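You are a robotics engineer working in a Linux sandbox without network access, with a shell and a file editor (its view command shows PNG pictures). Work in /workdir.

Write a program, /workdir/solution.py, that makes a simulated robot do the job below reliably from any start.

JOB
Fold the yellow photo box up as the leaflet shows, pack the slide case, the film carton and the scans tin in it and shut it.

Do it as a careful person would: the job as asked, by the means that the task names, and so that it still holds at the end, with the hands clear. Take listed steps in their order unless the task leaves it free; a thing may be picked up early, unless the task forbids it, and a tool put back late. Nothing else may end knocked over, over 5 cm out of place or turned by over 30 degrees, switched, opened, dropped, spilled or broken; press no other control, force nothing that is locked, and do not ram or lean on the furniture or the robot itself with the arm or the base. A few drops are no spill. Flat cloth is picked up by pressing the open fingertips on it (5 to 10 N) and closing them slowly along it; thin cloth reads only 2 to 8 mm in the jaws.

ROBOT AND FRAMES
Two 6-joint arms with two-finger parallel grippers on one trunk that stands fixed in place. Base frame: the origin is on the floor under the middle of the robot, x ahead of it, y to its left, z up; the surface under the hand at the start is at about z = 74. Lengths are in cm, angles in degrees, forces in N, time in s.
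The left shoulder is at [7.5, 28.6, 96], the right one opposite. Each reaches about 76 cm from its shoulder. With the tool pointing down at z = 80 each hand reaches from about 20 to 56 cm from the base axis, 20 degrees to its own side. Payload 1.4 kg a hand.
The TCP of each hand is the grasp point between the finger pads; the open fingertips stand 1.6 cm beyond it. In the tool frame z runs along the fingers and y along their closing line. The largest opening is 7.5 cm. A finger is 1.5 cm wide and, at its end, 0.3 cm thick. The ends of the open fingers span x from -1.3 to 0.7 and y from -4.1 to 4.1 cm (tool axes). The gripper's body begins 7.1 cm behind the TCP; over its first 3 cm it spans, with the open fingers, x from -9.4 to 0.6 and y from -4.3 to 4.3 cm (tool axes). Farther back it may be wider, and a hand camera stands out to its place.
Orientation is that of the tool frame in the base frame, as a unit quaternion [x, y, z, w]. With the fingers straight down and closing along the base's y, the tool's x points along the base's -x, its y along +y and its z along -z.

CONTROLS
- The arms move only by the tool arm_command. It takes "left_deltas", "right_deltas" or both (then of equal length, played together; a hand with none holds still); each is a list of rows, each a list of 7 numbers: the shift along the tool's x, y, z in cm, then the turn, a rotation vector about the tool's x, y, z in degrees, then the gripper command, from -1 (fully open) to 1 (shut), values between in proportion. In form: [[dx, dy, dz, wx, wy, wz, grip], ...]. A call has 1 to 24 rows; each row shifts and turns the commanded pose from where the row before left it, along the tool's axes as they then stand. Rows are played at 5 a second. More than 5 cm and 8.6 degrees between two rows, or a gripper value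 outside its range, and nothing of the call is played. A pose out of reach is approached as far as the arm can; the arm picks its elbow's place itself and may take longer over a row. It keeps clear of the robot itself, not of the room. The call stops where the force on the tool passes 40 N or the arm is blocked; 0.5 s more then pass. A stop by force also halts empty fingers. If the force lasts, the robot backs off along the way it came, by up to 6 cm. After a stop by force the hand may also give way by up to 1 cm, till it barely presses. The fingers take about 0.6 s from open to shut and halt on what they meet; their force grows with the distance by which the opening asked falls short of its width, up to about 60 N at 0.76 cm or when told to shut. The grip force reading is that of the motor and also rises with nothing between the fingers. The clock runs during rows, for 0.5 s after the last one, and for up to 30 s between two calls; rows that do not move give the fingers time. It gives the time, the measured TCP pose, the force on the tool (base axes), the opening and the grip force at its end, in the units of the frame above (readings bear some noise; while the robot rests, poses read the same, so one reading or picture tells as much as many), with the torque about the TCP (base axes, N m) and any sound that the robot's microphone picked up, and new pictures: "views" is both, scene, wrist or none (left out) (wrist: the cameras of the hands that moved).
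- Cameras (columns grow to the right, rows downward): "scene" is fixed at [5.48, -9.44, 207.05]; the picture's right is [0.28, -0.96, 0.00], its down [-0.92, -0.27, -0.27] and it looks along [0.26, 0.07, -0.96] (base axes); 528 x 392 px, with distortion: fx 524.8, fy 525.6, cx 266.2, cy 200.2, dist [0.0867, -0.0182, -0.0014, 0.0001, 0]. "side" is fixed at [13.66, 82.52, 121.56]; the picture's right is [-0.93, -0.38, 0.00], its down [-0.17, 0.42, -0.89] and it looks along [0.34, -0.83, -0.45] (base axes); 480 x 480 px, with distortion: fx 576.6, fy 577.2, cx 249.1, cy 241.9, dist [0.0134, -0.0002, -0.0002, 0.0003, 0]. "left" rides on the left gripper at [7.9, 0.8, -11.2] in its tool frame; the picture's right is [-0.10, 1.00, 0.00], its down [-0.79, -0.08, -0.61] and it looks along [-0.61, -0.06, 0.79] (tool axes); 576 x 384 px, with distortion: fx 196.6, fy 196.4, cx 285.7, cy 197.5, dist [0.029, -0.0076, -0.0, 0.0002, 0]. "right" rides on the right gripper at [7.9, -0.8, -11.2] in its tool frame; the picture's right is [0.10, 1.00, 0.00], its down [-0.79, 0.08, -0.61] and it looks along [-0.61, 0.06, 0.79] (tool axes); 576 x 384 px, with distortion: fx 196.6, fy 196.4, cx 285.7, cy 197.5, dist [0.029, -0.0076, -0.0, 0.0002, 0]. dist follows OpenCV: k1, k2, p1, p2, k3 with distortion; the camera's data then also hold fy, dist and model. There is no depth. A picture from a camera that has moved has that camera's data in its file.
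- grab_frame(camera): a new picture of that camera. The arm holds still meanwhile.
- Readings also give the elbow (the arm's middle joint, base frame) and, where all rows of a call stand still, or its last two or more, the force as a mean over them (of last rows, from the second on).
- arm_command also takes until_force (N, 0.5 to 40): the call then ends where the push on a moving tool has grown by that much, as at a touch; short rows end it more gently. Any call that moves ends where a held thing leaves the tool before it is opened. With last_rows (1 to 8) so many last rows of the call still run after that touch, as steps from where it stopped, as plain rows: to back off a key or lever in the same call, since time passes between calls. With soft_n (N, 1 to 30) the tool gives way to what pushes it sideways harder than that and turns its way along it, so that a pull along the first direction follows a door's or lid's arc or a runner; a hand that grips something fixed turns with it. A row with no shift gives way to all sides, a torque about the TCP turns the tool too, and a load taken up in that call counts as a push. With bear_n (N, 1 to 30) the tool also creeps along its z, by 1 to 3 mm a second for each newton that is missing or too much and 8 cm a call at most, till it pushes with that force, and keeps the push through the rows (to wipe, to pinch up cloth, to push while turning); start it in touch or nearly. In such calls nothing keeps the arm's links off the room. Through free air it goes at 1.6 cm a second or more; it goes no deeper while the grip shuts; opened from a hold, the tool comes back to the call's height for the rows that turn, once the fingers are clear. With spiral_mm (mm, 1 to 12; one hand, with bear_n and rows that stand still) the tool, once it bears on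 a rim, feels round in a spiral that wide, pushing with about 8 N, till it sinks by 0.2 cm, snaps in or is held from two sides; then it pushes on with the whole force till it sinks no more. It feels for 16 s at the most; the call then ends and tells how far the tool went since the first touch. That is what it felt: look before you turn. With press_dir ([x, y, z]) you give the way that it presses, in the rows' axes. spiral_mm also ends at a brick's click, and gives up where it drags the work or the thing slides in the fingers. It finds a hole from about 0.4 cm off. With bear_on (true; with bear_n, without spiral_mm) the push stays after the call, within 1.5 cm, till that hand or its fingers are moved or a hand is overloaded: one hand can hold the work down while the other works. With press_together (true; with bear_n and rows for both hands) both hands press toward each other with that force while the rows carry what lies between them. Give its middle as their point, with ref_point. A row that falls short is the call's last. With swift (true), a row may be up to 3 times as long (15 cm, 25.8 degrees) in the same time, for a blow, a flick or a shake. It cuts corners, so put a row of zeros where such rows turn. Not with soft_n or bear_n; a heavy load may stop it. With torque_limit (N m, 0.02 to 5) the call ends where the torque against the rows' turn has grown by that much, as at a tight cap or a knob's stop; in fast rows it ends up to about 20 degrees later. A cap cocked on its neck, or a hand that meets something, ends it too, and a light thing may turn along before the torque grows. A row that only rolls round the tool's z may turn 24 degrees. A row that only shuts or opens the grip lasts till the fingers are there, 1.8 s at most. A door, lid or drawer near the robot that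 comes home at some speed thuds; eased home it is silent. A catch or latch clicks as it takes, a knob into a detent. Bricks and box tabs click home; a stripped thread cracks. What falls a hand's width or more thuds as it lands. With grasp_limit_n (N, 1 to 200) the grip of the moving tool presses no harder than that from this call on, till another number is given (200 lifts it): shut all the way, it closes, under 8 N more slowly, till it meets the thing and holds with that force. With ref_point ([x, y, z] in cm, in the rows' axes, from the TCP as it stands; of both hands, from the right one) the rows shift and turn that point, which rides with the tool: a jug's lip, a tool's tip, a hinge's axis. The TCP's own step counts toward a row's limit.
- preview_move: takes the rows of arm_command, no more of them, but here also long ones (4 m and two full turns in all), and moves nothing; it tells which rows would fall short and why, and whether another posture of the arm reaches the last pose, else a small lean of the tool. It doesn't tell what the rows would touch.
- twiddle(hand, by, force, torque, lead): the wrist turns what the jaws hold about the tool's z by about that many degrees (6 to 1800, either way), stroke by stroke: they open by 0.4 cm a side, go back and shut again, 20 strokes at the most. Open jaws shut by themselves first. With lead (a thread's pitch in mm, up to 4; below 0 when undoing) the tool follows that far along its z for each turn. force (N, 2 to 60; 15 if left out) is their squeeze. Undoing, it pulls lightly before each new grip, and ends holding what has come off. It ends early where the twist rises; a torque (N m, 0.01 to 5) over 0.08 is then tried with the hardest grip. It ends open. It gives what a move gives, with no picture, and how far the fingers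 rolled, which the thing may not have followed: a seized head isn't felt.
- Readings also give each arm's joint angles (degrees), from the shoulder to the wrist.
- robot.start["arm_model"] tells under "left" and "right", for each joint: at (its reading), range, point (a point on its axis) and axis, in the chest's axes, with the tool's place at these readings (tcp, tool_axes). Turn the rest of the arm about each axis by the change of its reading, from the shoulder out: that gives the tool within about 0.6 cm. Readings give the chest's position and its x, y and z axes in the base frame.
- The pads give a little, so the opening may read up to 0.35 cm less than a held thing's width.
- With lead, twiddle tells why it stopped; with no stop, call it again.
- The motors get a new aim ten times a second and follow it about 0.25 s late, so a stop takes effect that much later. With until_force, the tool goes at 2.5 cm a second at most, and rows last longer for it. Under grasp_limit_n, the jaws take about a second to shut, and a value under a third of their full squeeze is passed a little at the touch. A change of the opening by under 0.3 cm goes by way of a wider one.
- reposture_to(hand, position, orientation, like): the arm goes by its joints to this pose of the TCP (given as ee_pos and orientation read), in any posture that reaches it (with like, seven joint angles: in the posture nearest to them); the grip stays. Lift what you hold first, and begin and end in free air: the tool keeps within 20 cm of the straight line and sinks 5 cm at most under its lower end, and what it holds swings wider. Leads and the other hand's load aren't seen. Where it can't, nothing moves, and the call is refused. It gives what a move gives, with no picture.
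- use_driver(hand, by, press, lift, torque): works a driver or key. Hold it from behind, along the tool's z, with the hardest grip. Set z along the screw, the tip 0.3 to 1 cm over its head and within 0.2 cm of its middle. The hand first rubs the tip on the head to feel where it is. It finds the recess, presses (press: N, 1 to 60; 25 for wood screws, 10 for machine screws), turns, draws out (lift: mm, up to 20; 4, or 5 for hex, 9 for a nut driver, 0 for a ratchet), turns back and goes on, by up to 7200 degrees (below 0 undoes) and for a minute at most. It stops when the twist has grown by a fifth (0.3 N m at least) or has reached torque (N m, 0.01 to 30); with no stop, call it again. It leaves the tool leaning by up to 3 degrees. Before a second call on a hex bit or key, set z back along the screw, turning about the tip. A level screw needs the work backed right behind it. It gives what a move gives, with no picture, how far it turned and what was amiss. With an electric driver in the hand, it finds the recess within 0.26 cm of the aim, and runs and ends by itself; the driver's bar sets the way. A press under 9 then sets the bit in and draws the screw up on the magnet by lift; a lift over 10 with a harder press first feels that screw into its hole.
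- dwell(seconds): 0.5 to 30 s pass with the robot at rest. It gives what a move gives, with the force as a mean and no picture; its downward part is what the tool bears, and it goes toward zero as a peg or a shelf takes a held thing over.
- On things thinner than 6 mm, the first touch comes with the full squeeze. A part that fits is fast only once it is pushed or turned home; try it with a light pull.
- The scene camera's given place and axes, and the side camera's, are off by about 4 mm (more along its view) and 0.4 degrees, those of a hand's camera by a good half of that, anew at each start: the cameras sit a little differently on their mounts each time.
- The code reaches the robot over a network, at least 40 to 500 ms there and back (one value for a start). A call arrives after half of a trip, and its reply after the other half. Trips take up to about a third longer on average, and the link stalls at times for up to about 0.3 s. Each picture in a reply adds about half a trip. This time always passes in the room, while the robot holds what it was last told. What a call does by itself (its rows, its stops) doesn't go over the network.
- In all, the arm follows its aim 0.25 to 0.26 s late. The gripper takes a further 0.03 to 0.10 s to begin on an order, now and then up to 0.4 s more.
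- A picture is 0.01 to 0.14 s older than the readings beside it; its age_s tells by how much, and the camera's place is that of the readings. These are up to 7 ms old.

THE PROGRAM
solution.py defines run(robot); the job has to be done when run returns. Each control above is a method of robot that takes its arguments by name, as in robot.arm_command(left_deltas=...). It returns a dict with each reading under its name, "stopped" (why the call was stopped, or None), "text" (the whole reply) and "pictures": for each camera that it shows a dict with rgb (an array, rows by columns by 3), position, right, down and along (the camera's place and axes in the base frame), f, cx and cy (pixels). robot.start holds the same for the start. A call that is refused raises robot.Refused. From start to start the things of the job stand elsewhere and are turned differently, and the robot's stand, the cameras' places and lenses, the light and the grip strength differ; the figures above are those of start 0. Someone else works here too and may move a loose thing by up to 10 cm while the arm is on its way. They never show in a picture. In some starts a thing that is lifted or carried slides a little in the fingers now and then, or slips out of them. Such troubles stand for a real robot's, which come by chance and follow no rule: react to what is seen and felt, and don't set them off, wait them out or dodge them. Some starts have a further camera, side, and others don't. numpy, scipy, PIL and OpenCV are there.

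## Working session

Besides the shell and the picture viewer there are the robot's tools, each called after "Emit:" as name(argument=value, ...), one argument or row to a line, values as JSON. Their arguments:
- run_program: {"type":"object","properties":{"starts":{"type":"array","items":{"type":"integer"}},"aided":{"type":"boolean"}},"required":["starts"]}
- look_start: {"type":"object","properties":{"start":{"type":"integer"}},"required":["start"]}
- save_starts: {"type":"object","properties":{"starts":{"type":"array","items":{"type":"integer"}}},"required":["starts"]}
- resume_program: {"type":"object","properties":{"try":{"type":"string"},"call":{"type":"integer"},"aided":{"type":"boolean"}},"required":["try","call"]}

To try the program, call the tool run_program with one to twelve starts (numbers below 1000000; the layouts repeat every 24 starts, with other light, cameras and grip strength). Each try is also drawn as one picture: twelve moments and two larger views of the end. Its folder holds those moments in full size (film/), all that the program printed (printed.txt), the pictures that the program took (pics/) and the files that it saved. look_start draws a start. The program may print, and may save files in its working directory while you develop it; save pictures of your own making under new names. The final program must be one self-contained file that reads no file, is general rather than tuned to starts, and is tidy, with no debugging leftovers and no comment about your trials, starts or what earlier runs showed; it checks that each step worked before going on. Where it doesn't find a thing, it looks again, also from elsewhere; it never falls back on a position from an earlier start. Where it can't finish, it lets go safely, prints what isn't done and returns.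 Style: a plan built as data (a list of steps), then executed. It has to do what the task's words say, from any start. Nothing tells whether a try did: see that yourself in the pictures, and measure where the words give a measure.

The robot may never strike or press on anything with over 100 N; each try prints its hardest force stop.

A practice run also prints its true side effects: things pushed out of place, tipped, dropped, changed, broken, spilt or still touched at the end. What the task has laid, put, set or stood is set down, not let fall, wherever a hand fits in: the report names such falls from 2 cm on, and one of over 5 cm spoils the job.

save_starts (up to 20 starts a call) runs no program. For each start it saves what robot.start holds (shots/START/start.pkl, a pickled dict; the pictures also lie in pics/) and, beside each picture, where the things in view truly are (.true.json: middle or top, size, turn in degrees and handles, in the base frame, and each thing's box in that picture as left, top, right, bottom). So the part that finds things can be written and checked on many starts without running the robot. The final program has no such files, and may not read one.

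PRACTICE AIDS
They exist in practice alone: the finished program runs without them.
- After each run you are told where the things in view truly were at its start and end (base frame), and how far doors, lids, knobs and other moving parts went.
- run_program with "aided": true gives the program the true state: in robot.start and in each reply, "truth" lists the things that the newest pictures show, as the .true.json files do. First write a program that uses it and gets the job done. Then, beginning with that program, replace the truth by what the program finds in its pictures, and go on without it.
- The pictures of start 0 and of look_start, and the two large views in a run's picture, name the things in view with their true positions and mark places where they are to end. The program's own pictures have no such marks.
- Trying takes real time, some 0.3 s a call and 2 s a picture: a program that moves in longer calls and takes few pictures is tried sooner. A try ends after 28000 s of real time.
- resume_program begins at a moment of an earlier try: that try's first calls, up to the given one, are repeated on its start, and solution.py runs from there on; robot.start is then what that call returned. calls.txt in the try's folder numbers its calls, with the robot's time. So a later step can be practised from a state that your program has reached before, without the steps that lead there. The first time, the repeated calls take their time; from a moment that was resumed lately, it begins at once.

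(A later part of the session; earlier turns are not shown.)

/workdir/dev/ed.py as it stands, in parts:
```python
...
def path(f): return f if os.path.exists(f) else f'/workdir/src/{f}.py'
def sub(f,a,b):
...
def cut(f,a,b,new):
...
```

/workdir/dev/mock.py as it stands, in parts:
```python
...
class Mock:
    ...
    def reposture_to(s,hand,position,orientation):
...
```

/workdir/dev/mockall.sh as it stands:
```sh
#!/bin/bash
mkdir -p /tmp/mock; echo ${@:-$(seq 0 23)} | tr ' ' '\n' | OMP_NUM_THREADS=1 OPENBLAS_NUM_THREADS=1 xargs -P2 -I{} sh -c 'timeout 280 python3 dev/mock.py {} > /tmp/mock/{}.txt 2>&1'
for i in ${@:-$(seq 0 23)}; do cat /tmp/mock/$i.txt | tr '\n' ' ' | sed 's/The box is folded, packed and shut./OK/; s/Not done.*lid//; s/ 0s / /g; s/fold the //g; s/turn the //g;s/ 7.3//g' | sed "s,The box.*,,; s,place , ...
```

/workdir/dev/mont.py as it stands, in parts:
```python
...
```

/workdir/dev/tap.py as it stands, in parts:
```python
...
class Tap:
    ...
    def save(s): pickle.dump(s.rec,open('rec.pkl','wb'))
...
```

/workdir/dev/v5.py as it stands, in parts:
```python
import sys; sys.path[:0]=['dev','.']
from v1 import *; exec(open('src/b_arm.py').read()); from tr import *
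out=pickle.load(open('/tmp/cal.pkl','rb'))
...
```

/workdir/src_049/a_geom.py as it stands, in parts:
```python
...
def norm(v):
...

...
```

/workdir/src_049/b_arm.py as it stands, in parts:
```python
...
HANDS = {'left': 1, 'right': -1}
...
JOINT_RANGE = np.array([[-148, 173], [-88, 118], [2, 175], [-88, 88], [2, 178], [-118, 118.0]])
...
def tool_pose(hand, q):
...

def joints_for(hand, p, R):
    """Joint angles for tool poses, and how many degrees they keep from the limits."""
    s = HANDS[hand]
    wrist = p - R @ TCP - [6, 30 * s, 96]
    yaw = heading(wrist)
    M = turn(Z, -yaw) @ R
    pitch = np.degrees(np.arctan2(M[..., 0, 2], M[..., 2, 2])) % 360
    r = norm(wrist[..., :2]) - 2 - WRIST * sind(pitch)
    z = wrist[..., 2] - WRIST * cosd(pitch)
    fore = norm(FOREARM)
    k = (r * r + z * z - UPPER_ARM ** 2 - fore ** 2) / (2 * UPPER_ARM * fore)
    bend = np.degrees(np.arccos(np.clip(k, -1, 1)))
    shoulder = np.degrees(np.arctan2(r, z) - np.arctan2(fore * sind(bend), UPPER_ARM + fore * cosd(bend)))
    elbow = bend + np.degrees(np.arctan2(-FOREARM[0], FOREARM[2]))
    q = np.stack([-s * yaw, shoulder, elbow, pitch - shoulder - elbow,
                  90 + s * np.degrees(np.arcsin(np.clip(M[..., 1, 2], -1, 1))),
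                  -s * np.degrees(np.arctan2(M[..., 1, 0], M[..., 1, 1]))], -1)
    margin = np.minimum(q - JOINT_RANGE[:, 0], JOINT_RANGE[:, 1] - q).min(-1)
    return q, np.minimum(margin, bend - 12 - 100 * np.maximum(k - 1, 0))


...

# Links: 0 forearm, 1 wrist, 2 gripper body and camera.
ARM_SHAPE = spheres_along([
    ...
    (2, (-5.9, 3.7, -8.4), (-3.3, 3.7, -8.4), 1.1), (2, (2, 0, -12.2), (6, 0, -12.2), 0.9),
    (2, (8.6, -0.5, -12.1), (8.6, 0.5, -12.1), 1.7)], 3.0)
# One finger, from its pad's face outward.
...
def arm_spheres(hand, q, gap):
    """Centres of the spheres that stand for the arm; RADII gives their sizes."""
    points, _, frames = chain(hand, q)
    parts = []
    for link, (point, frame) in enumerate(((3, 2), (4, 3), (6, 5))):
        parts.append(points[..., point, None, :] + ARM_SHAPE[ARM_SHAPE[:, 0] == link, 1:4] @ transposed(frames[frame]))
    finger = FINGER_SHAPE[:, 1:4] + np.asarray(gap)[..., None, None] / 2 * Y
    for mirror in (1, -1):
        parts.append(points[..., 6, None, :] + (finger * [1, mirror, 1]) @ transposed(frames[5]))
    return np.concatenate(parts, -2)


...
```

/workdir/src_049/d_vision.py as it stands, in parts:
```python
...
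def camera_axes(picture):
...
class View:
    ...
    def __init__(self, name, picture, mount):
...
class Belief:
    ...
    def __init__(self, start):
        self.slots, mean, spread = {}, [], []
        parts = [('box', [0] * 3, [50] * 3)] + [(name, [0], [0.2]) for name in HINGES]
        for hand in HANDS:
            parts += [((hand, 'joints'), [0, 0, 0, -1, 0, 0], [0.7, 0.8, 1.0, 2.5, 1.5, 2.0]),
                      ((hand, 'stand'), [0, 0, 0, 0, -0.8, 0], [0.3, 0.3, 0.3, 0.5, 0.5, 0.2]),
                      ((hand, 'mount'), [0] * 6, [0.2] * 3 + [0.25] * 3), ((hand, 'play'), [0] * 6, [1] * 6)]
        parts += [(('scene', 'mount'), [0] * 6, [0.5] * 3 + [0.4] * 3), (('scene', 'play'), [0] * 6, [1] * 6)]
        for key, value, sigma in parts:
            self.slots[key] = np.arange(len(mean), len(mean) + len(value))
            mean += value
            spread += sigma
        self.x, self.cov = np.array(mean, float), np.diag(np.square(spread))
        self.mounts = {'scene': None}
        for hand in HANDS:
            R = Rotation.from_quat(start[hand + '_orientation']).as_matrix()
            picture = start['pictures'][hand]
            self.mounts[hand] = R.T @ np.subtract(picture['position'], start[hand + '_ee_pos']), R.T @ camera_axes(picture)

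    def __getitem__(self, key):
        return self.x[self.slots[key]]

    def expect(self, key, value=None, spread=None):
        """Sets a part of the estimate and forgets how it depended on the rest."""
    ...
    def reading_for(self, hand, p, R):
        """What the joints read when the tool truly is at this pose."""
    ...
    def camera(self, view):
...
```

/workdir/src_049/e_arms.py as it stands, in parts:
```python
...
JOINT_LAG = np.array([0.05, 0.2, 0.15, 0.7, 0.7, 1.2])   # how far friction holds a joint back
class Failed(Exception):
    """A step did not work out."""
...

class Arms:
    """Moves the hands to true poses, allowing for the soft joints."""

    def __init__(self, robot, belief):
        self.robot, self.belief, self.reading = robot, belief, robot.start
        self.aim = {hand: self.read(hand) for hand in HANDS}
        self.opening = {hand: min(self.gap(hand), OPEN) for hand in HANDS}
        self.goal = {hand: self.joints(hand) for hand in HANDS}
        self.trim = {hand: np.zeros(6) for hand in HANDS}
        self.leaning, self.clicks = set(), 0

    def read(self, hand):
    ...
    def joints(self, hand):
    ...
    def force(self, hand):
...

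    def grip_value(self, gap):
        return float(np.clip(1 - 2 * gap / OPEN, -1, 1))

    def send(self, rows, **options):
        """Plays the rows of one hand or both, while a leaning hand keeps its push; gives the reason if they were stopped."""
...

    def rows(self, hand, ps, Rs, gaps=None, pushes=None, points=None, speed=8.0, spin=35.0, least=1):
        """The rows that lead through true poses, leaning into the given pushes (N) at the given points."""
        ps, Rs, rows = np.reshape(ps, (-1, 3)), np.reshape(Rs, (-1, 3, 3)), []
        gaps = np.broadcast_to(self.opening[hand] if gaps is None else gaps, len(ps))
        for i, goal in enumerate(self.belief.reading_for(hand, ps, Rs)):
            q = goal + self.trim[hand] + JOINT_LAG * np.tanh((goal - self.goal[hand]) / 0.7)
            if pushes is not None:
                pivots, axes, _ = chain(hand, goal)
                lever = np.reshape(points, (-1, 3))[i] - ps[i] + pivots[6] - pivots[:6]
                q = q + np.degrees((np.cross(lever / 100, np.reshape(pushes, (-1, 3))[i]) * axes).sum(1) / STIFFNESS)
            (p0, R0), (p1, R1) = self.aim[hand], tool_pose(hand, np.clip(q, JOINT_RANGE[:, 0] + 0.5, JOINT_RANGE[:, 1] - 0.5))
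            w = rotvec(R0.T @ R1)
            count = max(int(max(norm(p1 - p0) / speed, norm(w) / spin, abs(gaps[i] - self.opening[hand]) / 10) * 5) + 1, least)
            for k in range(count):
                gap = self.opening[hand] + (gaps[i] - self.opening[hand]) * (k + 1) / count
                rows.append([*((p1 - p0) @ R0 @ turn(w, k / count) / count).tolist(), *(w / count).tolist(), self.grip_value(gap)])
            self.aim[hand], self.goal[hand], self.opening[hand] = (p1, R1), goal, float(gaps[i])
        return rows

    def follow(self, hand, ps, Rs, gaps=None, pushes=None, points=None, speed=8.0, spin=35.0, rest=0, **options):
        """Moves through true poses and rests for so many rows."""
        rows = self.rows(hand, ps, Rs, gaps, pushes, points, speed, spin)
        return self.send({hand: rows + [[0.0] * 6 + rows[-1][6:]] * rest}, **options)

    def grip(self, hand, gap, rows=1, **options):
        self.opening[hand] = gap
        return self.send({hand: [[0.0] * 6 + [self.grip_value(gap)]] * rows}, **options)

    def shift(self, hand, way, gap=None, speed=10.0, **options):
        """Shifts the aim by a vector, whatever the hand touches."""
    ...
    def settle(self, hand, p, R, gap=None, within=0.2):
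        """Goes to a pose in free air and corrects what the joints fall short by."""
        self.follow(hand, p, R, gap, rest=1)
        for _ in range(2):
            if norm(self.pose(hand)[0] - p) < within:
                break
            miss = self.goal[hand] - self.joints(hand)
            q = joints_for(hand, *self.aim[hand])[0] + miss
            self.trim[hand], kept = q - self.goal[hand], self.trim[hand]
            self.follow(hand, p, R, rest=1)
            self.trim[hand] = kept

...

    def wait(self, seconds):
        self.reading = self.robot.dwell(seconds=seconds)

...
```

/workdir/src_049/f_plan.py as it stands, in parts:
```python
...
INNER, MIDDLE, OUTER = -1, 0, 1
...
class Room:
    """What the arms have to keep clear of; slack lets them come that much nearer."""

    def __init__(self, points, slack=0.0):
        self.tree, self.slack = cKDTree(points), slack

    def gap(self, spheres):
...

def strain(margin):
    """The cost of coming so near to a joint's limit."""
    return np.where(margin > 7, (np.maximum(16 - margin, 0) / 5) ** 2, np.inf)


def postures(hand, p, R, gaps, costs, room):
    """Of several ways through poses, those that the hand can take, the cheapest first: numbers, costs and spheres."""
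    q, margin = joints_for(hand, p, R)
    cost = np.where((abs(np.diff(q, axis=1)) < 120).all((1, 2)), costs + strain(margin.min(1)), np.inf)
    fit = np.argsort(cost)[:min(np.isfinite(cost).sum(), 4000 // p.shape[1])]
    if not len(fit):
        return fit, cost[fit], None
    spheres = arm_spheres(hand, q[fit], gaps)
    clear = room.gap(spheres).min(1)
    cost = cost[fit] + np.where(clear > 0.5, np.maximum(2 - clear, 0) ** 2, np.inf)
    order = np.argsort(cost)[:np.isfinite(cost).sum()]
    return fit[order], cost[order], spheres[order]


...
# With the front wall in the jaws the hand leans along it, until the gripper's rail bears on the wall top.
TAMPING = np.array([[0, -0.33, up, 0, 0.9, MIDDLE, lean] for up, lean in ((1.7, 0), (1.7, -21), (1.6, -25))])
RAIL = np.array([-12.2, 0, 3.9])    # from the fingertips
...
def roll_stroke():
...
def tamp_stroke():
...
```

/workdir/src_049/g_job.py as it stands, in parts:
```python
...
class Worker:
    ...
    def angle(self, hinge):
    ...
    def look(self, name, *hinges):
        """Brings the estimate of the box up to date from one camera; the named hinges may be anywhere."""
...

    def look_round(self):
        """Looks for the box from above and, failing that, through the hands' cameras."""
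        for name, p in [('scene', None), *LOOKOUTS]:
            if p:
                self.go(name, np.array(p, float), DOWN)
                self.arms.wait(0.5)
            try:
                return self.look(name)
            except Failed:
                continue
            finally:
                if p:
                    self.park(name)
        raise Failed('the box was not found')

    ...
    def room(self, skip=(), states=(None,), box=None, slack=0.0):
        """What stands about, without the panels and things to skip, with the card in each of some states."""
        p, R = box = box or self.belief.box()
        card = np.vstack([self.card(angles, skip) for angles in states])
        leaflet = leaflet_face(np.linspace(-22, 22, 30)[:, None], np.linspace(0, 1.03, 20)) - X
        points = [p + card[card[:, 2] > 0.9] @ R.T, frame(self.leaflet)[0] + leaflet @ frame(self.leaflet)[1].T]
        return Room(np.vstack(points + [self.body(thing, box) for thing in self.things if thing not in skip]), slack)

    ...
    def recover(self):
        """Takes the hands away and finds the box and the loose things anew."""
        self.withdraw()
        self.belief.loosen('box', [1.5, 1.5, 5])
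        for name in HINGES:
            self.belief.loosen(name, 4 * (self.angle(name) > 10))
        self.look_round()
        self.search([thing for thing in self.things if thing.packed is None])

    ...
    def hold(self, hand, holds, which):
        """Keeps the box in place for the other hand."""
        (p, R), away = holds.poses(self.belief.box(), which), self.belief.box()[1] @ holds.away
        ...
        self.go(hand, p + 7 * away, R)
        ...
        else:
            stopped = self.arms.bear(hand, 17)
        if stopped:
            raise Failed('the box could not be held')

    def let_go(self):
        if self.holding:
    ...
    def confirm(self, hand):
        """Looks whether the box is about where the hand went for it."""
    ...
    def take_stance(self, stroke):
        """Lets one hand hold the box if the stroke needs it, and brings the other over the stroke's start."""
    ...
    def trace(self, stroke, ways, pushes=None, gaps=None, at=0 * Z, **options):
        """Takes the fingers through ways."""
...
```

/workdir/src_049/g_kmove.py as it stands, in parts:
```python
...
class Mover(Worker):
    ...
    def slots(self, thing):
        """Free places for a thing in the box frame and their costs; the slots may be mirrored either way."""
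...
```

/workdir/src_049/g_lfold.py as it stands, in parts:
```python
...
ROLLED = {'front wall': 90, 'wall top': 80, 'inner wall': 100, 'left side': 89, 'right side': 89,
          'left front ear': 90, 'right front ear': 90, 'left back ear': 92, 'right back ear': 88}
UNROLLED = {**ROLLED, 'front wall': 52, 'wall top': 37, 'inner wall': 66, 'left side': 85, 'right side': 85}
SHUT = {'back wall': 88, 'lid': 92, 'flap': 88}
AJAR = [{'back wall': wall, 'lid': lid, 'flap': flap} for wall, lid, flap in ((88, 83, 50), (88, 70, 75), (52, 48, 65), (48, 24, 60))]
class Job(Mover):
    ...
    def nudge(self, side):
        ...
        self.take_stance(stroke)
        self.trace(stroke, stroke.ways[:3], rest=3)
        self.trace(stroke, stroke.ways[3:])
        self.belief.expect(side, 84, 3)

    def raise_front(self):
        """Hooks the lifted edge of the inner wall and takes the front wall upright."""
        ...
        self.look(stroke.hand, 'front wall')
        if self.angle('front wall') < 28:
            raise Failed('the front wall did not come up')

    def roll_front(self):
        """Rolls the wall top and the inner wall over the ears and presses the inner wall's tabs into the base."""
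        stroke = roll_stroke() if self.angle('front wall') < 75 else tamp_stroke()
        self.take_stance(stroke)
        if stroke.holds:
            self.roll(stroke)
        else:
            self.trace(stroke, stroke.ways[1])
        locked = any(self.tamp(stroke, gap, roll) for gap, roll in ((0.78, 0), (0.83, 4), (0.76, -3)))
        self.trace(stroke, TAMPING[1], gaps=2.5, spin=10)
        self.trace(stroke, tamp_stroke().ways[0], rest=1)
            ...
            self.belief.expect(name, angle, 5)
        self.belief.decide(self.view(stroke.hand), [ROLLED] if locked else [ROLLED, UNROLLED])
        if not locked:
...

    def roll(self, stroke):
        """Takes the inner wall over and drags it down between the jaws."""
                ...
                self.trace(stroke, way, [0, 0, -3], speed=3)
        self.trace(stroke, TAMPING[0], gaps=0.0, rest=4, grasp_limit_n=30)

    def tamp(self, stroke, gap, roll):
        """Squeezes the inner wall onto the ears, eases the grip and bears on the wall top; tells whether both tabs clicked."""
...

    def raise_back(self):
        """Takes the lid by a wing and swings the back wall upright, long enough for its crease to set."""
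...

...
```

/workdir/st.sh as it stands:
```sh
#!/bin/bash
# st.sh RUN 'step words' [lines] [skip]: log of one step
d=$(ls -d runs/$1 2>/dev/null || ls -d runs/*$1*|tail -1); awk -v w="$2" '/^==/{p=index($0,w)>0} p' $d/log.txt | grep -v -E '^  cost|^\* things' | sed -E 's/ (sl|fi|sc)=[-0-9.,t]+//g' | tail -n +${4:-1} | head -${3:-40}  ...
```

```bash
cd /workdir && cat > /tmp/e1.py <<'EOF'
import sys; sys.path.insert(0,'dev')
from ed import sub,cut
f='src/b_arm.py'
sub(f,'''def joints_for(hand, p, R):''','''def leeway(q):
    """How many degrees the joints keep from their limits, and the elbow from being straight."""
    return np.minimum(np.minimum(q - JOINT_RANGE[:, 0], JOINT_RANGE[:, 1] - q).min(-1), q[..., 2] - 27)


def joints_for(hand, p, R):''')
sub(f,'''    margin = np.minimum(q - JOINT_RANGE[:, 0], JOINT_RANGE[:, 1] - q).min(-1)
    return q, np.minimum(margin, bend - 12 - 100 * np.maximum(k - 1, 0))
''','''    return q, leeway(q) - 100 * np.maximum(k - 1, 0)
''')
sub(f,'''# Links: 0 forearm, 1 wrist, 2 gripper body and camera.''','''# Links: 0 forearm, 1 wrist, 2 gripper body and camera, 3 upper arm.''')
sub(f,'''(2, (8.6, -0.5, -12.1), (8.6, 0.5, -12.1), 1.7)], 3.0)''','''(2, (8.6, -0.5, -12.1), (8.6, 0.5, -12.1), 1.7), (3, (0, 0, -14), (0, 0, 0), 4.5)], 3.0)''')
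sub(f,'''enumerate(((3, 2), (4, 3), (6, 5)))''','''enumerate(((3, 2), (4, 3), (6, 5), (2, 1)))''')

f='src/d_vision.py'
sub(f,'''        for hand in HANDS:
            parts += [((hand, 'joints'), [0, 0, 0, -1, 0, 0], [0.7, 0.8, 1.0, 2.5, 1.5, 2.0]),
                      ((hand, 'stand'), [0, 0, 0, 0, -0.8, 0], [0.3, 0.3, 0.3, 0.5, 0.5, 0.2]),
''','''        for hand, s in HANDS.items():
            parts += [((hand, 'joints'), [0, 0.4, 0.3, 0, -0.3, 0.3], [0.6, 0.5, 0.7, 2.5, 1.5, 2.7]),
                      ((hand, 'stand'), [0.3, 0.35 * s, 0, 0.3 * s, -0.6, 0], [0.3, 0.35, 0.3, 0.35, 0.35, 0.15]),
''')
sub(f,'''        self.x, self.cov = np.array(mean, float), np.diag(np.square(spread))
        self.mounts = {'scene': None}
        for hand in HANDS:
''','''        causes, self.mounts = np.diag(spread), {'scene': None}
        for hand in HANDS:
            causes[self.slots[hand, 'stand'][0]] += 0.39 * causes[self.slots[hand, 'joints'][3]]   # a pitch error sits near the gripper
''')
sub(f,'''R.T @ camera_axes(picture)

    def __getitem__''','''R.T @ camera_axes(picture)
        self.x, self.cov = np.array(mean, float), causes @ causes.T

    def __getitem__''')

f='src/e_arms.py'
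sub(f,'''        self.trim = {hand: np.zeros(6) for hand in HANDS}
''','''        self.shunned = {hand: [] for hand in HANDS}
''')
sub(f,'''    def grip_value(self, gap):''','''    def unease(self, hand, p, R):
        """The cost of ways through poses: for coming near a joint's limit, or near a posture that the arm failed to get to."""
        q = self.belief.reading_for(hand, p, R)
        cost = strain(np.minimum(joints_for(hand, p, R)[1], leeway(q) + 3).min(1))
        for posture in self.shunned[hand]:
            cost = cost + 3 * np.exp(-(norm(q[:, 0] - posture) / 30) ** 2)
        return cost

    def grip_value(self, gap):''')
sub(f,'''speed=8.0, spin=35.0, least=1):''','''speed=8.0, spin=35.0, least=1, trim=0.0):''')
sub(f,'''q = goal + self.trim[hand] + JOINT_LAG''','''q = goal + trim + JOINT_LAG''')
cut(f,'''    def follow(self''','''    def grip(self''','''    def follow(self, hand, ps, Rs, gaps=None, pushes=None, points=None, speed=8.0, spin=35.0, rest=0, trim=0.0, **options):
        """Moves through true poses and rests for so many rows."""
        rows = self.rows(hand, ps, Rs, gaps, pushes, points, speed, spin, trim=trim)
        return self.send({hand: rows + [[0.0] * 6 + rows[-1][6:]] * rest}, **options)

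''')
cut(f,'''            miss = self.goal[hand] - self.joints(hand)''','''    def wait(self''','''            self.follow(hand, p, R, rest=1, trim=joints_for(hand, *self.aim[hand])[0] - self.joints(hand))

    def swing(self, hand, q):
        """Goes by the joints to the posture q."""
        p, R = tool_pose(hand, q)
        try:
            self.reading = self.robot.reposture_to(hand=hand, position=p.tolist(),
                                                   orientation=Rotation.from_matrix(R).as_quat().tolist())
        except self.robot.Refused:
            self.shunned[hand].append(q)
            self.shift(hand, 2 * Z, speed=3)
            raise Failed(f'the {hand} arm cannot get there') from None
        self.aim[hand], self.goal[hand] = (p, R), q
        if self.reading['stopped']:
            self.shunned[hand].append(q)
            for arm in HANDS:
                self.aim[arm], self.goal[arm] = self.read(arm), self.joints(arm)
            raise Failed(f'the {hand} arm met something on its way')
        if q[2] < 50:   # a stretched arm sways for a while
            self.wait(2)

''')
sub(f,'''class Arms:
''','''def strain(margin):
    """The cost of coming so near to a joint's limit."""
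    return np.where(margin > 7, (np.maximum(16 - margin, 0) / 5) ** 2, np.inf)


class Arms:
''')

f='src/f_plan.py'
cut(f,'''def strain(margin):''','''def postures(''','')
sub(f,'''    def __init__(self, points, slack=0.0):
        self.tree, self.slack = cKDTree(points), slack
''','''    def __init__(self, arms, points, slack=0.0):
        self.arms, self.tree, self.slack = arms, cKDTree(points), slack
''')
sub(f,'''    q, margin = joints_for(hand, p, R)
    cost = np.where((abs(np.diff(q, axis=1)) < 120).all((1, 2)), costs + strain(margin.min(1)), np.inf)
''','''    q = joints_for(hand, p, R)[0]
    cost = np.where((abs(np.diff(q, axis=1)) < 120).all((1, 2)), costs + room.arms.unease(hand, p, R), np.inf)
''')
sub(f,'''[0, -0.33, up, 0, 0.9, MIDDLE, lean]''','''[0, -0.33, up, 0, 1.0, MIDDLE, lean]''')

f='src/g_job.py'
sub(f,'''        return Room(np.vstack(points''','''        return Room(self.arms, np.vstack(points''')
sub(f,'''    def look_round(self):''','''    def look_round(self, *hinges):''')
sub(f,'''                return self.look(name)
''','''                return self.look(name, *hinges)
''')
sub(f,'''        self.look_round()
''','''        self.look_round(*[wall for wall in ('front wall', 'back wall') if 10 < self.angle(wall) < 80])
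''')

f='src/g_lfold.py'
sub(f,'''        if stopped:
            self.arms.swing(stroke.hand, self.arms.goal[stroke.hand])
''','''        if stopped:
            with suppress(Failed):
                self.arms.swing(stroke.hand, self.arms.goal[stroke.hand])
''')
sub(f,'''        self.trace(stroke, stroke.ways[:3], rest=3)
        self.trace(stroke, stroke.ways[3:])
        self.belief.expect(side, 84, 3)
''','''        stopped = self.trace(stroke, stroke.ways[:3], rest=3)
        self.trace(stroke, stroke.ways[3:], rest=1)
        self.belief.expect(side, 84, 3)
        self.confirm(stroke.hand)
        if stopped or self.angle(side) < 74:
            raise Failed(f'the {side} does not stand upright')
''')
cut(f,'''        stroke = roll_stroke() if''','''        self.trace(stroke, TAMPING[1], gaps=2.5''','''        if self.angle('front wall') < 28:
            self.raise_front()
        stroke = roll_stroke() if self.angle('front wall') < 75 else tamp_stroke()
        self.take_stance(stroke)
        if stroke.holds:
            self.roll(stroke)
        else:
            self.trace(stroke, stroke.ways[1])
        caught = not self.trace(stroke, TAMPING[0], gaps=0.0, rest=4, grasp_limit_n=30)
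        locked = caught and any(self.tamp(stroke, roll) for roll in (0, 4))
''')
sub(f,'''        self.trace(stroke, TAMPING[0], gaps=0.0, rest=4, grasp_limit_n=30)

''','''
''')
cut(f,'''    def tamp(self''','''    def raise_back''','''    def tamp(self, stroke, roll):
        """Bears on the wall top and works the jaws, so that the tabs pass over their slots; tells whether both clicked in."""
        ways = TAMPING + [0, 0, 0, roll, 0, 0, 0]
        if self.trace(stroke, ways[1], gaps=0.0, spin=20):
            return False
        self.arms.grip(stroke.hand, 1.0, rows=4)
        newtons = 10
        for gap in (1.0, 1.0, 1.35, 1.0, 1.3, 0.9, 1.45, 1.1, 0.75):
            stopped = self.trace(stroke, ways[2], [0, 0, -newtons], gap, RAIL, speed=2, spin=10, rest=4)
            bearing = self.arms.force(stroke.hand)[2]
            if stopped or self.arms.clicks >= 2 and bearing > 18:
                break
            newtons = min(newtons + np.clip(0.8 * (25 - bearing), -5, 10), 32)
        self.trace(stroke, ways[1], gaps=1.1, spin=10)
        return self.arms.clicks >= 2

''')
sub(f,'''[ROLLED] if locked else [ROLLED, UNROLLED])''','''[ROLLED] if locked else [ROLLED, UNROLLED, RAISED])''')
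sub(f,'''SHUT = {''','''RAISED = {**UNROLLED, 'front wall': 48, 'wall top': 6, 'inner wall': 24}
SHUT = {''')
EOF
python3 /tmp/e1.py && head -20 src/a_geom.py && grep -n "trim" src/* dev/aid.py | cut -c1-170
```

```text
"""Folds the yellow photo box as its leaflet shows, packs three things in it and shuts it.

Lengths are in cm, angles in degrees.  The box frame has its origin on the table under the
middle of the base, -y toward the front wall and +y toward the lid.  A pose is a pair (p, R).
"""
from itertools import combinations, product

import cv2
import numpy as np
from scipy.ndimage import gaussian_filter1d, map_coordinates, uniform_filter
from scipy.spatial import ConvexHull, cKDTree
from scipy.spatial.distance import cdist
from scipy.spatial.transform import Rotation

# ---------------------------------------------------------------- geometry
X, Y, Z = np.eye(3)
TABLE = 74.0


def sind(a):
src/e_arms.py:82:    def rows(self, hand, ps, Rs, gaps=None, pushes=None, points=None, speed=8.0, spin=35.0, least=1, trim=0.0):
src/e_arms.py:87:            q = goal + trim + JOINT_LAG * np.tanh((goal - self.goal[hand]) / 0.7)
src/e_arms.py:101:    def follow(self, hand, ps, Rs, gaps=None, pushes=None, points=None, speed=8.0, spin=35.0, rest=0, trim=0.0, **options):
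src/e_arms.py:103:        rows = self.rows(hand, ps, Rs, gaps, pushes, points, speed, spin, trim=trim)
src/e_arms.py:125:            self.follow(hand, p, R, rest=1, trim=joints_for(hand, *self.aim[hand])[0] - self.joints(hand))
```

```bash
cd /workdir && sed -i 's/^from itertools import combinations, product/from contextlib import suppress\nfrom itertools import combinations, product/' src/a_geom.py && (dev/mockall.sh 0 6 > /tmp/mock.txt 2>&1 &) ; W=170 ./st.sh 049_start30 'pack the scans' 60 | cut -c1-170
```

```text
== pack the scans tin call 483 t=1055 LS=89 RS=89 LFE=90 RFE=90 LBE=95 RBE=86 FW=90 WT=82 IW=97 BW=37 FLAP=57 LW=92 RW=102
* pack scans tin right [3.7 -2.4 -60.0] 7.3 tilt 16 skew 0
486 r [-18.3 -32.7 8.2] F[1 -1 -0] g7.5 
* spot sc[20.1 -28.4 0.0]e[-1.0 -0.2 25.0]
488 r [-18.5 -32.7 3.1] F[0 0 1] g7.5 
489 r [-18.5 -32.7 0.8] F[-1 0 2] g7.5 
490 r [-18.4 -32.6 0.7] F[-0 -1 0] g4.9
491 r [-0.3 -7.2 8.2] F[-3 -1 0] g4.9
492 r [3.5 -2.0 8.1] F[-4 -3 1] g4.9
493 look right moved [-0.0 0.0 0.0] err [-0.7 0.4 0.7] 163 WT:78>78(82) IW:102>102(97)
494 r [3.6 -2.0 6.4] F[-0 -0 1] g4.9
495 r [3.4 -1.7 3.3] F[4 1 2] g4.9
496 r [3.6 -1.7 3.2] F[4 2 8] g4.9
497 l [-11.0 37.6 21.4] F[0 -0 -0] g3.0 RW=101
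498 r [3.4 -2.4 3.9] F[-0 -1 -2] g4.9
499 r [3.5 -3.0 3.9] F[4 2 -1] g4.9
500 r [3.6 -2.9 4.1] F[4 2 -1] g4.9
501 r [3.5 -2.7 4.2] F[2 1 -1] g4.9
502 r [3.5 -2.3 3.6] F[2 2 1] g4.9
503 r [3.5 -2.3 3.5] F[-2 -1 4] g4.9 
504 l [-11.1 37.6 21.4] F[1 0 -0] g3.0 
505 r [3.7 -3.0 4.2] F[-0 -0 -2] g4.9 B=37.3,4.6,2
506 r [3.9 -2.3 4.5] F[-3 -1 1] g4.9
507 r [3.4 -2.0 4.5] F[-0 -0 0] g4.9
508 r [3.2 -1.8 3.3] F[2 2 0] g4.9
509 r [3.2 -1.8 3.2] F[5 2 7] g4.9 
510 l [-11.1 37.6 21.4] F[0 -1 -0] g3.0 
511 r [3.5 -2.2 3.8] F[-1 -0 -2] g4.9
512 r [3.3 -3.0 3.8] F[4 3 -1] g4.9
513 r [4.0 -2.6 4.4] F[-4 -2 0] g4.9
514 r [3.6 -2.7 4.3] F[-4 -1 1] g4.9
515 r [3.3 -2.4 3.7] F[3 2 1] g4.9
516 r [3.3 -2.5 3.6] F[4 2 6] g4.9
517 l [-11.1 37.6 21.4] F[1 1 -0] g3.0 
518 r [3.5 -3.1 4.4] F[1 1 -2] g4.9 B=37.4,4.6,2
519 r [3.7 -2.3 4.5] F[-5 -2 0] g4.9
520 r [3.6 -2.1 4.5] F[-4 -2 0] g4.9
521 r [3.6 -2.0 4.6] F[-2 -1 1] g6.0
522 r [3.4 -2.2 8.0] F[1 -0 -2] g6.0 
* spot sc[40.1 3.2 -57.3]e[-1.0 0.4 25.7]
```

```bash
cd /workdir && W=170 ./st.sh 049_start43 'shut the' 70 | cut -c1-170; grep -n -B14 -A3 "box was not seen" runs/049_start43/log.txt | cut -c1-170
```

```text
== shut the lid call 451 t=876 LS=89 RS=89 LFE=90 RFE=90 LBE=93 RBE=89 FW=90 WT=88 IW=91 BW=37 FLAP=56 LW=93 RW=96
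454 r [-0.0 -13.7 8.6] F[-1 0 -1] g0.0 
455 look right moved [-0.0 -0.0 -0.0] err [0.4 0.6 1.7] 289 WT:77>78(88) IW:99>99(91) 
456 r [-0.2 -9.8 5.6] F[-0 -0 1] g0.0 
457 r [-0.3 -8.3 4.3] F[-3 -2 1] g0.0 B=35.7,5.4,3
458 r [0.0 -8.3 4.4] F[-2 -1 1] g0.0 B=35.7,5.5,3
  stance left [ -1.5   8.    0.  270. ] right
460 l a-0.3 I[20.7 12.9] r-38 F[-1 -1 -0] g0.0 / [0.1 -8.3 4.4][-3 -1 0] 
461 look left moved [-0.0 0.1 0.0] err [0.5 0.4 1.7] 300 WT:78>78(88) IW:99>99(91) 
462 l a-0.2 I[14.7 5.1] r-38 F[0 -0 1] g0.0 / [0.1 -8.2 4.4][-2 -1 1] 
463 l a0.0 I[6.6 8.8] r-40 F[1 2 -1] g0.0 / [0.0 -8.3 4.4][-1 -1 2] BW=57 LID=0 B=35.8,5.4,4
464 l a0.1 I[2.5 10.7] r-40 F[3 1 -2] g0.0 / [0.0 -8.3 4.4][-1 -2 1] BW=79 LID=3
465 l a-0.2 I[-1.8 10.4] r-39 F[2 3 -0] g0.0 / [0.0 -8.3 4.3][-1 -1 1] BW=91 LID=23 B=35.8,5.4,4,z74.3,t1
466 l a-0.2 I[-3.0 9.7] r-39 F[-2 4 1] g0.0 / [0.0 -8.3 4.3][-1 -2 -0] LFE=91 RBE=91 LID=37 B=35.8,5.3,4,z74.3,t1
467 l a-0.2 I[-3.5 9.0] r-38 F[-3 2 3] g0.0 / [0.0 -8.3 4.3][-1 -1 1] BW=90 LID=45 B=35.8,5.3,4
468 l a-0.2 I[-4.0 8.5] r-38 F[-2 2 3] g0.0 / [0.0 -8.3 4.3][-2 -2 1] LID=53
469 r [-0.1 -12.6 11.8] F[3 0 -1] g0.0 / [-1.7 3.7 8.4][-1 1 4] 
470 look right moved [-0.0 -0.0 1.0] err [0.4 0.6 1.7] 388 WT:78>78(88) IW:99>98(91) 
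471 l a-0.1 I[-4.4 7.8] r-38 F[1 1 2] g0.0 / [-0.3 -12.6 11.7][2 1 -2] LID=65
472 look right moved [-0.1 -0.0 -0.1] err [0.2 0.5 1.6] 321 WT:78>78(88) IW:98>98(91) 
473 l a-0.0 I[-4.4 8.0] r-38 F[3 2 -0] g0.0 / [-0.2 -12.5 11.6][2 -0 -1] LID=63 B=35.8,5.2,4
474 look right moved [-0.0 -0.0 0.0] err [0.2 0.6 1.6] 316 WT:78>78(88) IW:98>98(91) 
* ajar lift 0.30
475 r [-0.2 -9.0 9.9] F[-2 -0 1] g0.0 / [-1.5 3.3 8.0][3 1 -1] LFE=90
476 r [-0.1 -5.5 8.1] F[-2 -4 2] g0.0 / [-1.5 3.3 7.9][2 2 3] RBE=90 FLAP=120
477 l a-0.0 I[-4.5 7.5] r-38 F[-1 3 7] g0.0 / [-0.2 -5.7 7.3][0 -3 1] LID=68 FLAP=123
478 l a-0.0 I[-4.6 7.0] r-39 F[-0 3 7] g0.0 / [-0.2 -6.8 6.7][-0 -4 2] LID=77 FLAP=107
479 l a-0.0 I[-4.4 6.0] r-38 F[-1 -0 5] g0.0 / [-0.2 -9.7 6.5][2 1 -1] LBE=90 BW=88 LID=92 FLAP=88
480 r [-0.0 -12.6 11.7] F[0 0 -1] g0.0 / [-1.5 3.2 5.9][-1 -0 6] FLAP=87 RW=95
* decide 0 BW=87 LID=91 FLAP=88 
482 l a0.0 I[-4.7 5.7] r-39 F[-1 1 11] g0.0 / [0.0 -12.7 11.9][0 -1 -1] LS=90 RS=90 LBE=91 BW=90 LID=93
483 l a0.1 I[-4.6 5.7] r-39 F[-0 1 8] g0.0 / [0.0 -12.7 11.9][-0 -2 -1] FLAP=88
484 l a-0.0 I[-4.7 5.7] r-39 F[-1 0 8] g0.0 / [0.0 -12.7 11.9][0 -1 -2] FLAP=87
485 l a-0.0 I[-4.6 5.7] r-39 F[-0 0 8] g0.0 / [0.1 -12.7 12.1][1 -0 -1] 
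486 l a0.0 I[-4.4 6.7] r-37 F[1 0 -2] g0.0 / [0.1 -12.7 12.1][-0 0 -1] LBE=90 BW=88 LID=94 FLAP=85 B=35.8,5.3,4
487 l a0.2 I[-1.5 12.2] r-38 F[1 -0 -1] g0.0 / [0.1 -12.7 12.1][1 -0 -1] 
490 l a-5.8 I[30.4 21.4] r173 F[-1 -0 -1] g0.0 
* decide 2 BW=88 LID=89 FLAP=75 
* RECOVER ['the lid does not stay shut']
493 look scene moved [-0.4 0.0 -0.5] err [-0.1 0.6 1.3] 462 FW:89>85(90) WT:79>79(88) IW:98>98(91) LID:89>93(94) FLAP:75>75(85) LS:89>97(90) 
  stance left [  0.  16.   5. 270.] 
496 l a-0.1 I[-4.9 11.2] r-37 F[-2 -1 2] g0.0 
497 look left moved [0.2 0.0 0.2] err [0.1 0.6 1.4] 406 WT:79>78(88) IW:98>98(91) FLAP:75>75(85) LS:97>96(90) 
498 l a-0.3 I[-5.1 5.7] r-39 F[1 6 16] g0.0 BW=90 LID=92 FLAP=88 B=35.7,5.1,4
499 l a-0.3 I[-5.1 5.7] r-39 F[1 5 15] g0.0
500 l a-0.3 I[-5.0 5.7] r-39 F[-3 4 15] g0.0 
501 l a-0.2 I[-5.1 5.7] r-39 F[-0 3 15] g0.0 IW=92 LW=92 B=35.8,5.0,4
502 l a-0.2 I[-4.9 6.4] r-37 F[0 1 -2] g0.0 BW=89 LID=94 FLAP=86
503 l a-0.0 I[-2.0 12.0] r-38 F[-1 0 -2] g0.0 
506 l a-7.6 I[30.4 21.4] r168 F[0 -0 -1] g0.0 
* decide 0 BW=88 LID=90 FLAP=88 
236-== set the left side upright call 233 t=474 LS=66 RS=68 LFE=97 RFE=95 LBE=94 RBE=89 FW=47 IW=22
237-234 l [0.4 3.6 8.4] F[-1 -1 -2] g0.0 
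238-  cost 1.9 4.8s
239-237 l [4.5 10.3 7.4] F[-1 1 0] g0.0 
240-238 l [4.2 10.3 0.4] F[0 0 4] g0.0 
241-239 l [4.2 10.3 0.3] F[-2 4 16] g0.0 
242-  stance right [-3.  0.  0.  0.] left
243-242 r a0.0 I[-1.6 8.5] O[3.9 8.1] r-4 F[-1 0 1] g5.5 
244-243 look right moved [0.1 0.1 -0.2] err [0.3 0.6 1.1] 252 IW:11>11(22) RFE:102>102(95) 
245-244 r a-0.0 I[-5.4 4.2] O[0.1 3.9] r-3 F[-3 3 1] g5.5 LS=89
246-245 r a0.1 I[-3.5 8.2] O[2.0 7.9] r-4 F[-0 -1 -1] g5.5 LS=83
247-== set the right side upright call 245 t=495 LS=83 RS=68 LFE=97 RFE=95 LBE=94 RBE=89 FW=47 IW=22
248-  stance right [  3.  27.   0. 180.] left
249-248 r a0.2 I[-1.9 8.3] O[3.6 7.8] r-4 F[-3 4 0] g5.5 
250:* RECOVER ['the box was not seen']
251-250 l [4.7 9.7 8.3] F[-0 1 -2] g0.0 LFE=96
252-253 look scene moved [-0.1 -0.1 -0.5] err [0.2 0.5 0.7] 499 FW:47>52(47) IW:11>13(22) LFE:96>103(96) LBE:94>88(94) RFE:102>109(95) 
253-* things sl[37.8 -25.8 -30.9]e[0.6 0.4 1.1] fi[26.3 -25.9 -91.4]e[0.7 0.3 -0.4] sc[54.3 -2.7 0.0]e[0.3 0.8 31.0]
```

```bash
cd /workdir && cat src/d_wthings.py | sed -n 1,118p; W=170 ./st.sh 049_start30 'pack the slide' 50 | cut -c1-170; ls runs/049_start30/pics | tail -22 | tr '\n' ' '
```

```text
class Outline:
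    """The convex outline of some points, seen from above."""

    def __init__(self, points):
        self.sides = ConvexHull(points[:, :2]).equations

    def outside(self, points):
        """How far outside it the points lie; below zero within it."""
        return (points[..., :2] @ self.sides[:, :2].T + self.sides[:, 2]).max(-1)

    def beyond(self, shapes):
        """How far each of several sets of points lies beyond one of its sides as a whole."""
        return (shapes[..., :2] @ self.sides[:, :2].T + self.sides[:, 2]).min(-2).max(-1)


def find_table(view, place):
    """The outline of the reddish wood that the box lies on."""
    spots = grid(np.arange(10, 85, 0.5), np.arange(-60, 65, 0.5), TABLE)
    red, green, yellow = (np.nan_to_num(view.sample(cv2.blur(image, (3, 3)), view.local(spots)))
                          for image in (view.rgb[..., 0], view.rgb[..., 1], view.yellow))
    near = (norm(spots[:, :2] - place[:2]) < 28) & (yellow < 0.1) & (red > 1.15 * green)
    warmth = (red - green) / np.sqrt(green + 10)
    wood = (warmth > 0.68 * np.median(warmth[near])) & (yellow < 0.1)
    wood = cv2.morphologyEx(wood.reshape(150, -1).astype(np.uint8), cv2.MORPH_OPEN, np.ones((7, 7)))
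    return Outline(spots[wood.ravel() > 0])


class Colours:
    """How much each pixel of a view has the colour of each thing, and how much it is white like a label or a glare."""

    def __init__(self, view, things):
        smooth = cv2.GaussianBlur(view.rgb, (0, 0), 0.7)
        red, green, blue = np.moveaxis(smooth, -1, 0)
        wood = (red > 1.12 * green) & (red < 1.8 * green) & (green > 1.08 * blue) & (view.yellow < 0.1) & (green > 40)
        wood |= not wood.any()
        self.view, self.own = view, {}
        for thing in things:
            hue = (smooth @ thing.colour / (smooth.sum(-1) + 30)).astype(np.float32)
            hue -= max(np.median(hue[wood]), 0) + 0.015
            share = np.clip(1.4 * hue / np.maximum(cv2.dilate(hue, np.ones((5, 5))), 0.05), 0, 1)
            self.own[thing] = share * (1 - view.yellow) * (smooth.sum(-1) > 60) * view.clear
        usual = (cv2.blur(blue * wood, (71, 71)) + 0.02 * np.median(blue[wood])) / (cv2.blur(wood * 1.0, (71, 71)) + 0.02)
        self.white = np.clip((blue / usual - 1.2) / 0.6, 0, 1) * view.clear


def cover(image, shapes):
    """For each convex shape, given by pixels on and in it, the sum of the image over it."""
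    sums, totals = np.pad(image.cumsum(1), ((0, 0), (1, 0))), np.zeros(len(shapes))
    for i in np.flatnonzero(np.isfinite(shapes).all((1, 2))):
        hull = cv2.convexHull(shapes[i].astype(np.float32))[:, 0]
        hull = np.roll(hull, -hull[:, 1].argmin(), 0)
        low = hull[:, 1].argmax()
        rows = np.arange(max(int(hull[0, 1]) + 1, 0), min(int(hull[low, 1]) + 1, len(sums)))
        sides = hull[:low + 1], np.roll(hull[::-1], 1, 0)[:len(hull) - low + 1]
        ends = np.sort([np.interp(rows, side[:, 1], side[:, 0]) + 0.5 for side in sides], 0)
        values = map_coordinates(sums, [[rows, rows], np.clip(ends, 0, image.shape[1])], order=1)
        totals[i] = (values[1] - values[0]).sum()
    return totals


class Thing:
    """One of the things to pack: a block, or a drum if it is round.  Its slot is its place in the box."""

    def __init__(self, name, size, colour, slot, round_=False):
        self.name, self.size, self.colour, self.slot, self.round = name, np.array(size), colour, np.array(slot), round_
        way = np.arange(0, 360, 15)
        rim = np.c_[cosd(way), sind(way), 0 * way] / 2 if round_ else grid([-0.5, 0.5], [-0.5, 0.5], [0])
        self.corners = np.vstack([rim, rim + Z]) * size
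        body = grid(*[np.linspace(-0.5, 0.5, int(edge / 0.6) + 2) for edge in size])
        self.body = np.vstack([(body[norm(body[:, :2]) <= (0.5 if round_ else 1)] + Z / 2) * size, self.corners])
        self.place, self.packed = None, None

    def at(self, places, points, floor=0.0):
        """Where points of the thing are when it lies at each of the places."""
        p, R = frame(places)
        return p[..., None, :] + floor * Z + points @ transposed(R)

    def fit(self, colours, guess, span, floor=0.0, hidden=0.0):
        """The place within span of the guess where the thing's top covers the most of its colours, and how well it does.

        Its sides may lie in the dark, so they lose little where they show no colour.
        """
        view, own = colours.view, colours.own[self]
        foreign = np.maximum(sum(colours.own.values()) - 2 * own, 0)
        like = np.minimum(own + colours.white * (1 - np.minimum(foreign, 1)), 1) * (1 - hidden)
        unlike = view.clear * (1 - hidden) - like
        place, turns, top = np.array(guess, float), 90.0 * (not self.round), self.corners[:, 2] > 0
        for count in (4, 2, 2, 2, 2):
            steps = np.linspace(-1, 1, 2 * count + 1)
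            places = place + grid(steps * span, steps * span, np.unique(steps * turns))
            shapes = view.project(view.local(self.at(places, self.corners, floor)))
            best = (cover(like - 0.15 * unlike, shapes) - 0.85 * cover(unlike, shapes[:, top])).argmax()
            place, span, turns = places[best], span / count, turns / count
        shape = np.nan_to_num(shapes[best])
        whole, ringed = shape[None], 1.4 * shape[None] - 0.4 * shape.mean(0)
        area = max(cover(np.ones_like(own), whole[:, top])[0], 30)
        merit = cover(like - unlike, whole[:, top]) - cover(like + foreign * (1 - hidden), ringed) + cover(like, whole)
        return place, (merit[0] + min(2 * cover(own, whole)[0], 0.3 * area)) / area

    def candidates(self, colours):
        """The places in a whole view that look like the thing, with their merits."""
        view, found = colours.view, []
        patches = cv2.morphologyEx((colours.own[self] + colours.white > 0.55).astype(np.uint8), cv2.MORPH_OPEN, np.ones((3, 3)))
        _, _, stats, middles = cv2.connectedComponentsWithStats(patches)
        for area, middle in zip(stats[1:, cv2.CC_STAT_AREA], middles[1:]):
            ray = view.axes @ view.rays(middle)[0]
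            distance = (TABLE + self.size[2] - view.eye[2]) / min(ray[2], -0.2)
            if 5 < area * (distance / view.picture['f']) ** 2 < 130:
                found.append(self.fit(colours, (view.eye + distance * ray) * [1, 1, 0], 3))
        return found


def make_things():
    return [Thing('slide case', (7.5, 5.5, 2.2), (-0.7, -0.1, 0.7), (-3.6, 0, 90)),
            Thing('film carton', (6.0, 3.8, 3.8), (-0.7, 1, -0.3), (3.6, 3.1, 0)),
            Thing('scans tin', (5.0, 5.0, 1.9), (1, -2, 1), (3.7, -2.7, 0), round_=True)]


== pack the slide case call 450 t=984 LS=89 RS=89 LFE=90 RFE=90 LBE=95 RBE=86 FW=90 WT=82 IW=97 BW=37 FLAP=57 LW=92 RW=102
* pack slide case right [-3.6 0.3 90.0] 7.3 tilt 8 skew 0
455 r [-3.0 -41.0 7.8] F[0 -0 -1] g7.5 
* spot sl[35.6 -36.0 2.8]e[-0.6 -0.1 1.8] fi[46.4 -24.9 -63.3]e[-0.5 -0.1 -1.3] sc[20.6 -28.4 0.0]e[-0.5 -0.2 25.0]
457 r [-3.2 -41.0 3.1] F[-0 1 1] g7.5 
458 r [-3.0 -41.0 0.6] F[-0 -1 2] g7.5 
459 r [-3.0 -41.0 0.5] F[-2 1 0] g5.5
460 r [-3.4 -6.6 7.9] F[-2 -2 0] g5.5
461 r [-3.9 0.2 8.0] F[-2 -4 -1] g5.5
462 look right moved [0.1 -0.0 0.3] err [-0.9 0.3 0.8] 311
463 r [-3.7 0.2 6.2] F[-1 2 1] g5.5
464 r [-3.7 0.1 0.4] F[0 0 6] g5.5
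465 r [-3.7 0.2 0.5] F[-0 0 -1] g6.5 B=37.3,4.7,2
466 r [-3.8 0.0 7.9] F[1 1 -2] g6.5 
* spot sl[32.9 5.4 92.8]e[-0.7 0.3 -0.2] fi[46.4 -24.9 -63.3]e[-0.5 -0.1 -1.3] sc[20.6 -28.4 0.0]e[-0.5 -0.2 25.0]
536_right.json 536_right.png 567_right.json 567_right.png 570_right.json 570_right.png 576_left.json 576_left.png 585_right.json 585_right.png 587_right.json 587_right.png 589_right.json 589_right.png 591_right.json 591_right.png 599_right.json 599_right.png 607_right.json 607_right.png 609_scene.json 609_scene.png 
```

```bash
cd /workdir && W=190 ./st.sh 049_start30 'pack the film' 25 | cut -c1-190; W=190 ./st.sh 049_start30 'pack the scans' 30 41| cut -c1-190; ls runs/049_start30/pics | grep png | tail -20 | tr '\n' ' '; cat mo.sh
```

```text
== pack the film carton call 467 t=1021 LS=89 RS=89 LFE=90 RFE=90 LBE=95 RBE=86 FW=90 WT=82 IW=97 BW=37 FLAP=57 LW=92 RW=102
* pack film carton right [3.6 3.4 -0.0] 7.3 tilt 16 skew 0
470 r [8.1 -30.4 9.0] F[5 -0 -1] g7.5 
* spot fi[46.3 -24.8 -61.9]e[-0.6 -0.0 0.1] sc[20.5 -28.4 0.0]e[-0.6 -0.2 25.0]
472 r [8.1 -30.2 5.9] F[-1 -0 1] g7.5 
473 r [8.2 -30.2 1.8] F[-0 -0 1] g7.5 
474 r [8.1 -30.3 1.7] F[-0 0 1] g3.8
475 r [3.3 3.5 9.2] F[-4 -5 -2] g3.8
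476 look right moved [-0.0 -0.0 -0.0] err [-0.7 0.4 0.7] 170 WT:77>77(82) IW:102>102(97)
477 r [3.3 3.4 7.1] F[5 5 -0] g3.8
478 r [3.6 3.7 7.5] F[2 3 0] g3.8
479 r [3.5 3.4 7.3] F[4 4 -0] g3.8
480 r [3.3 3.4 1.8] F[-2 -0 6] g3.8
481 r [3.3 3.5 1.9] F[0 0 1] g4.8
482 r [3.4 3.4 9.0] F[2 2 -0] g4.8 
* spot fi[39.8 8.7 1.3]e[-0.7 0.3 -0.7] sc[20.5 -28.4 0.0]e[-0.6 -0.2 25.0]
499_right.png 505_right.png 510_right.png 511_scene.png 514_right.png 519_right.png 526_right.png 527_scene.png 530_right.png 536_right.png 567_right.png 570_right.png 576_left.png 585_right.png 587_right.png 589_right.png 591_right.png 599_right.png 607_right.png 609_scene.png #!/bin/bash
# mo.sh cam cols scale crop [first]
d=${D:-$(ls -d runs/*|tail -1)}; python3 dev/mont.py v/a.png $2 $3 $(for f in $d/pics/*$1.png; do echo $f${4:+:$4}; done | tail -n +${5:-2} | head -n ${6:-100})
```

```bash
cd /workdir && python3 -c "
from PIL import Image
a=[Image.open(f'runs/049_start30/pics/{n}_right.png') for n in (536,567)]
m=Image.new('RGB',(1152*1,384*1))
for i,x in enumerate(a): m.paste(x,(576*i,0))
m=m.resize((1728,576)); m.save('/tmp/m.png')"; cat /tmp/mock.txt; grep -A32 "== pack the scans" runs/049_start30/log.txt | tail -1 | cut -c1-100; grep -A50 "== pack the scans" runs/049_start30/log.txt | tail -9 | cut -c1-200
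```

```text
515 r [3.3 -2.4 3.7] F[3 2 1] g4.9 sc=40.8,2.4,78.3,-82,t2
  cost 1.7 0.0s
525 r [-0.2 -13.7 8.5] F[-0 0 -1] g0.0 
526 look right moved [-0.0 -0.0 -0.0] err [-0.8 0.4 0.7] 283 
527 r [-0.2 -9.9 5.4] F[-0 0 1] g0.0 
528 r [-0.2 -8.4 4.2] F[0 -1 2] g0.0 B=37.4,4.7,2 sl=33.7,5.0,75.4,92 fi=40.6,8.3,76.2,2 sc=41.1,2.9,75.2,-83
529 r [-0.1 -8.3 4.2] F[1 0 -0] g0.0 B=37.4,4.8,2 sl=33.7,5.1,75.4,93 fi=40.6,8.4,76.2,2 sc=41.1,3.0,75.2,-83
  stance left [ -1.5   8.    0.  270. ] right
531 l a-0.1 I[20.8 13.1] r-38 F[-1 -2 0] g0.0 / [-0.1 -8.3 4.2][1 0 0] 
532 look left moved [-0.0 -0.0 0.1] err [-0.8 0.2 0.7] 300 
```

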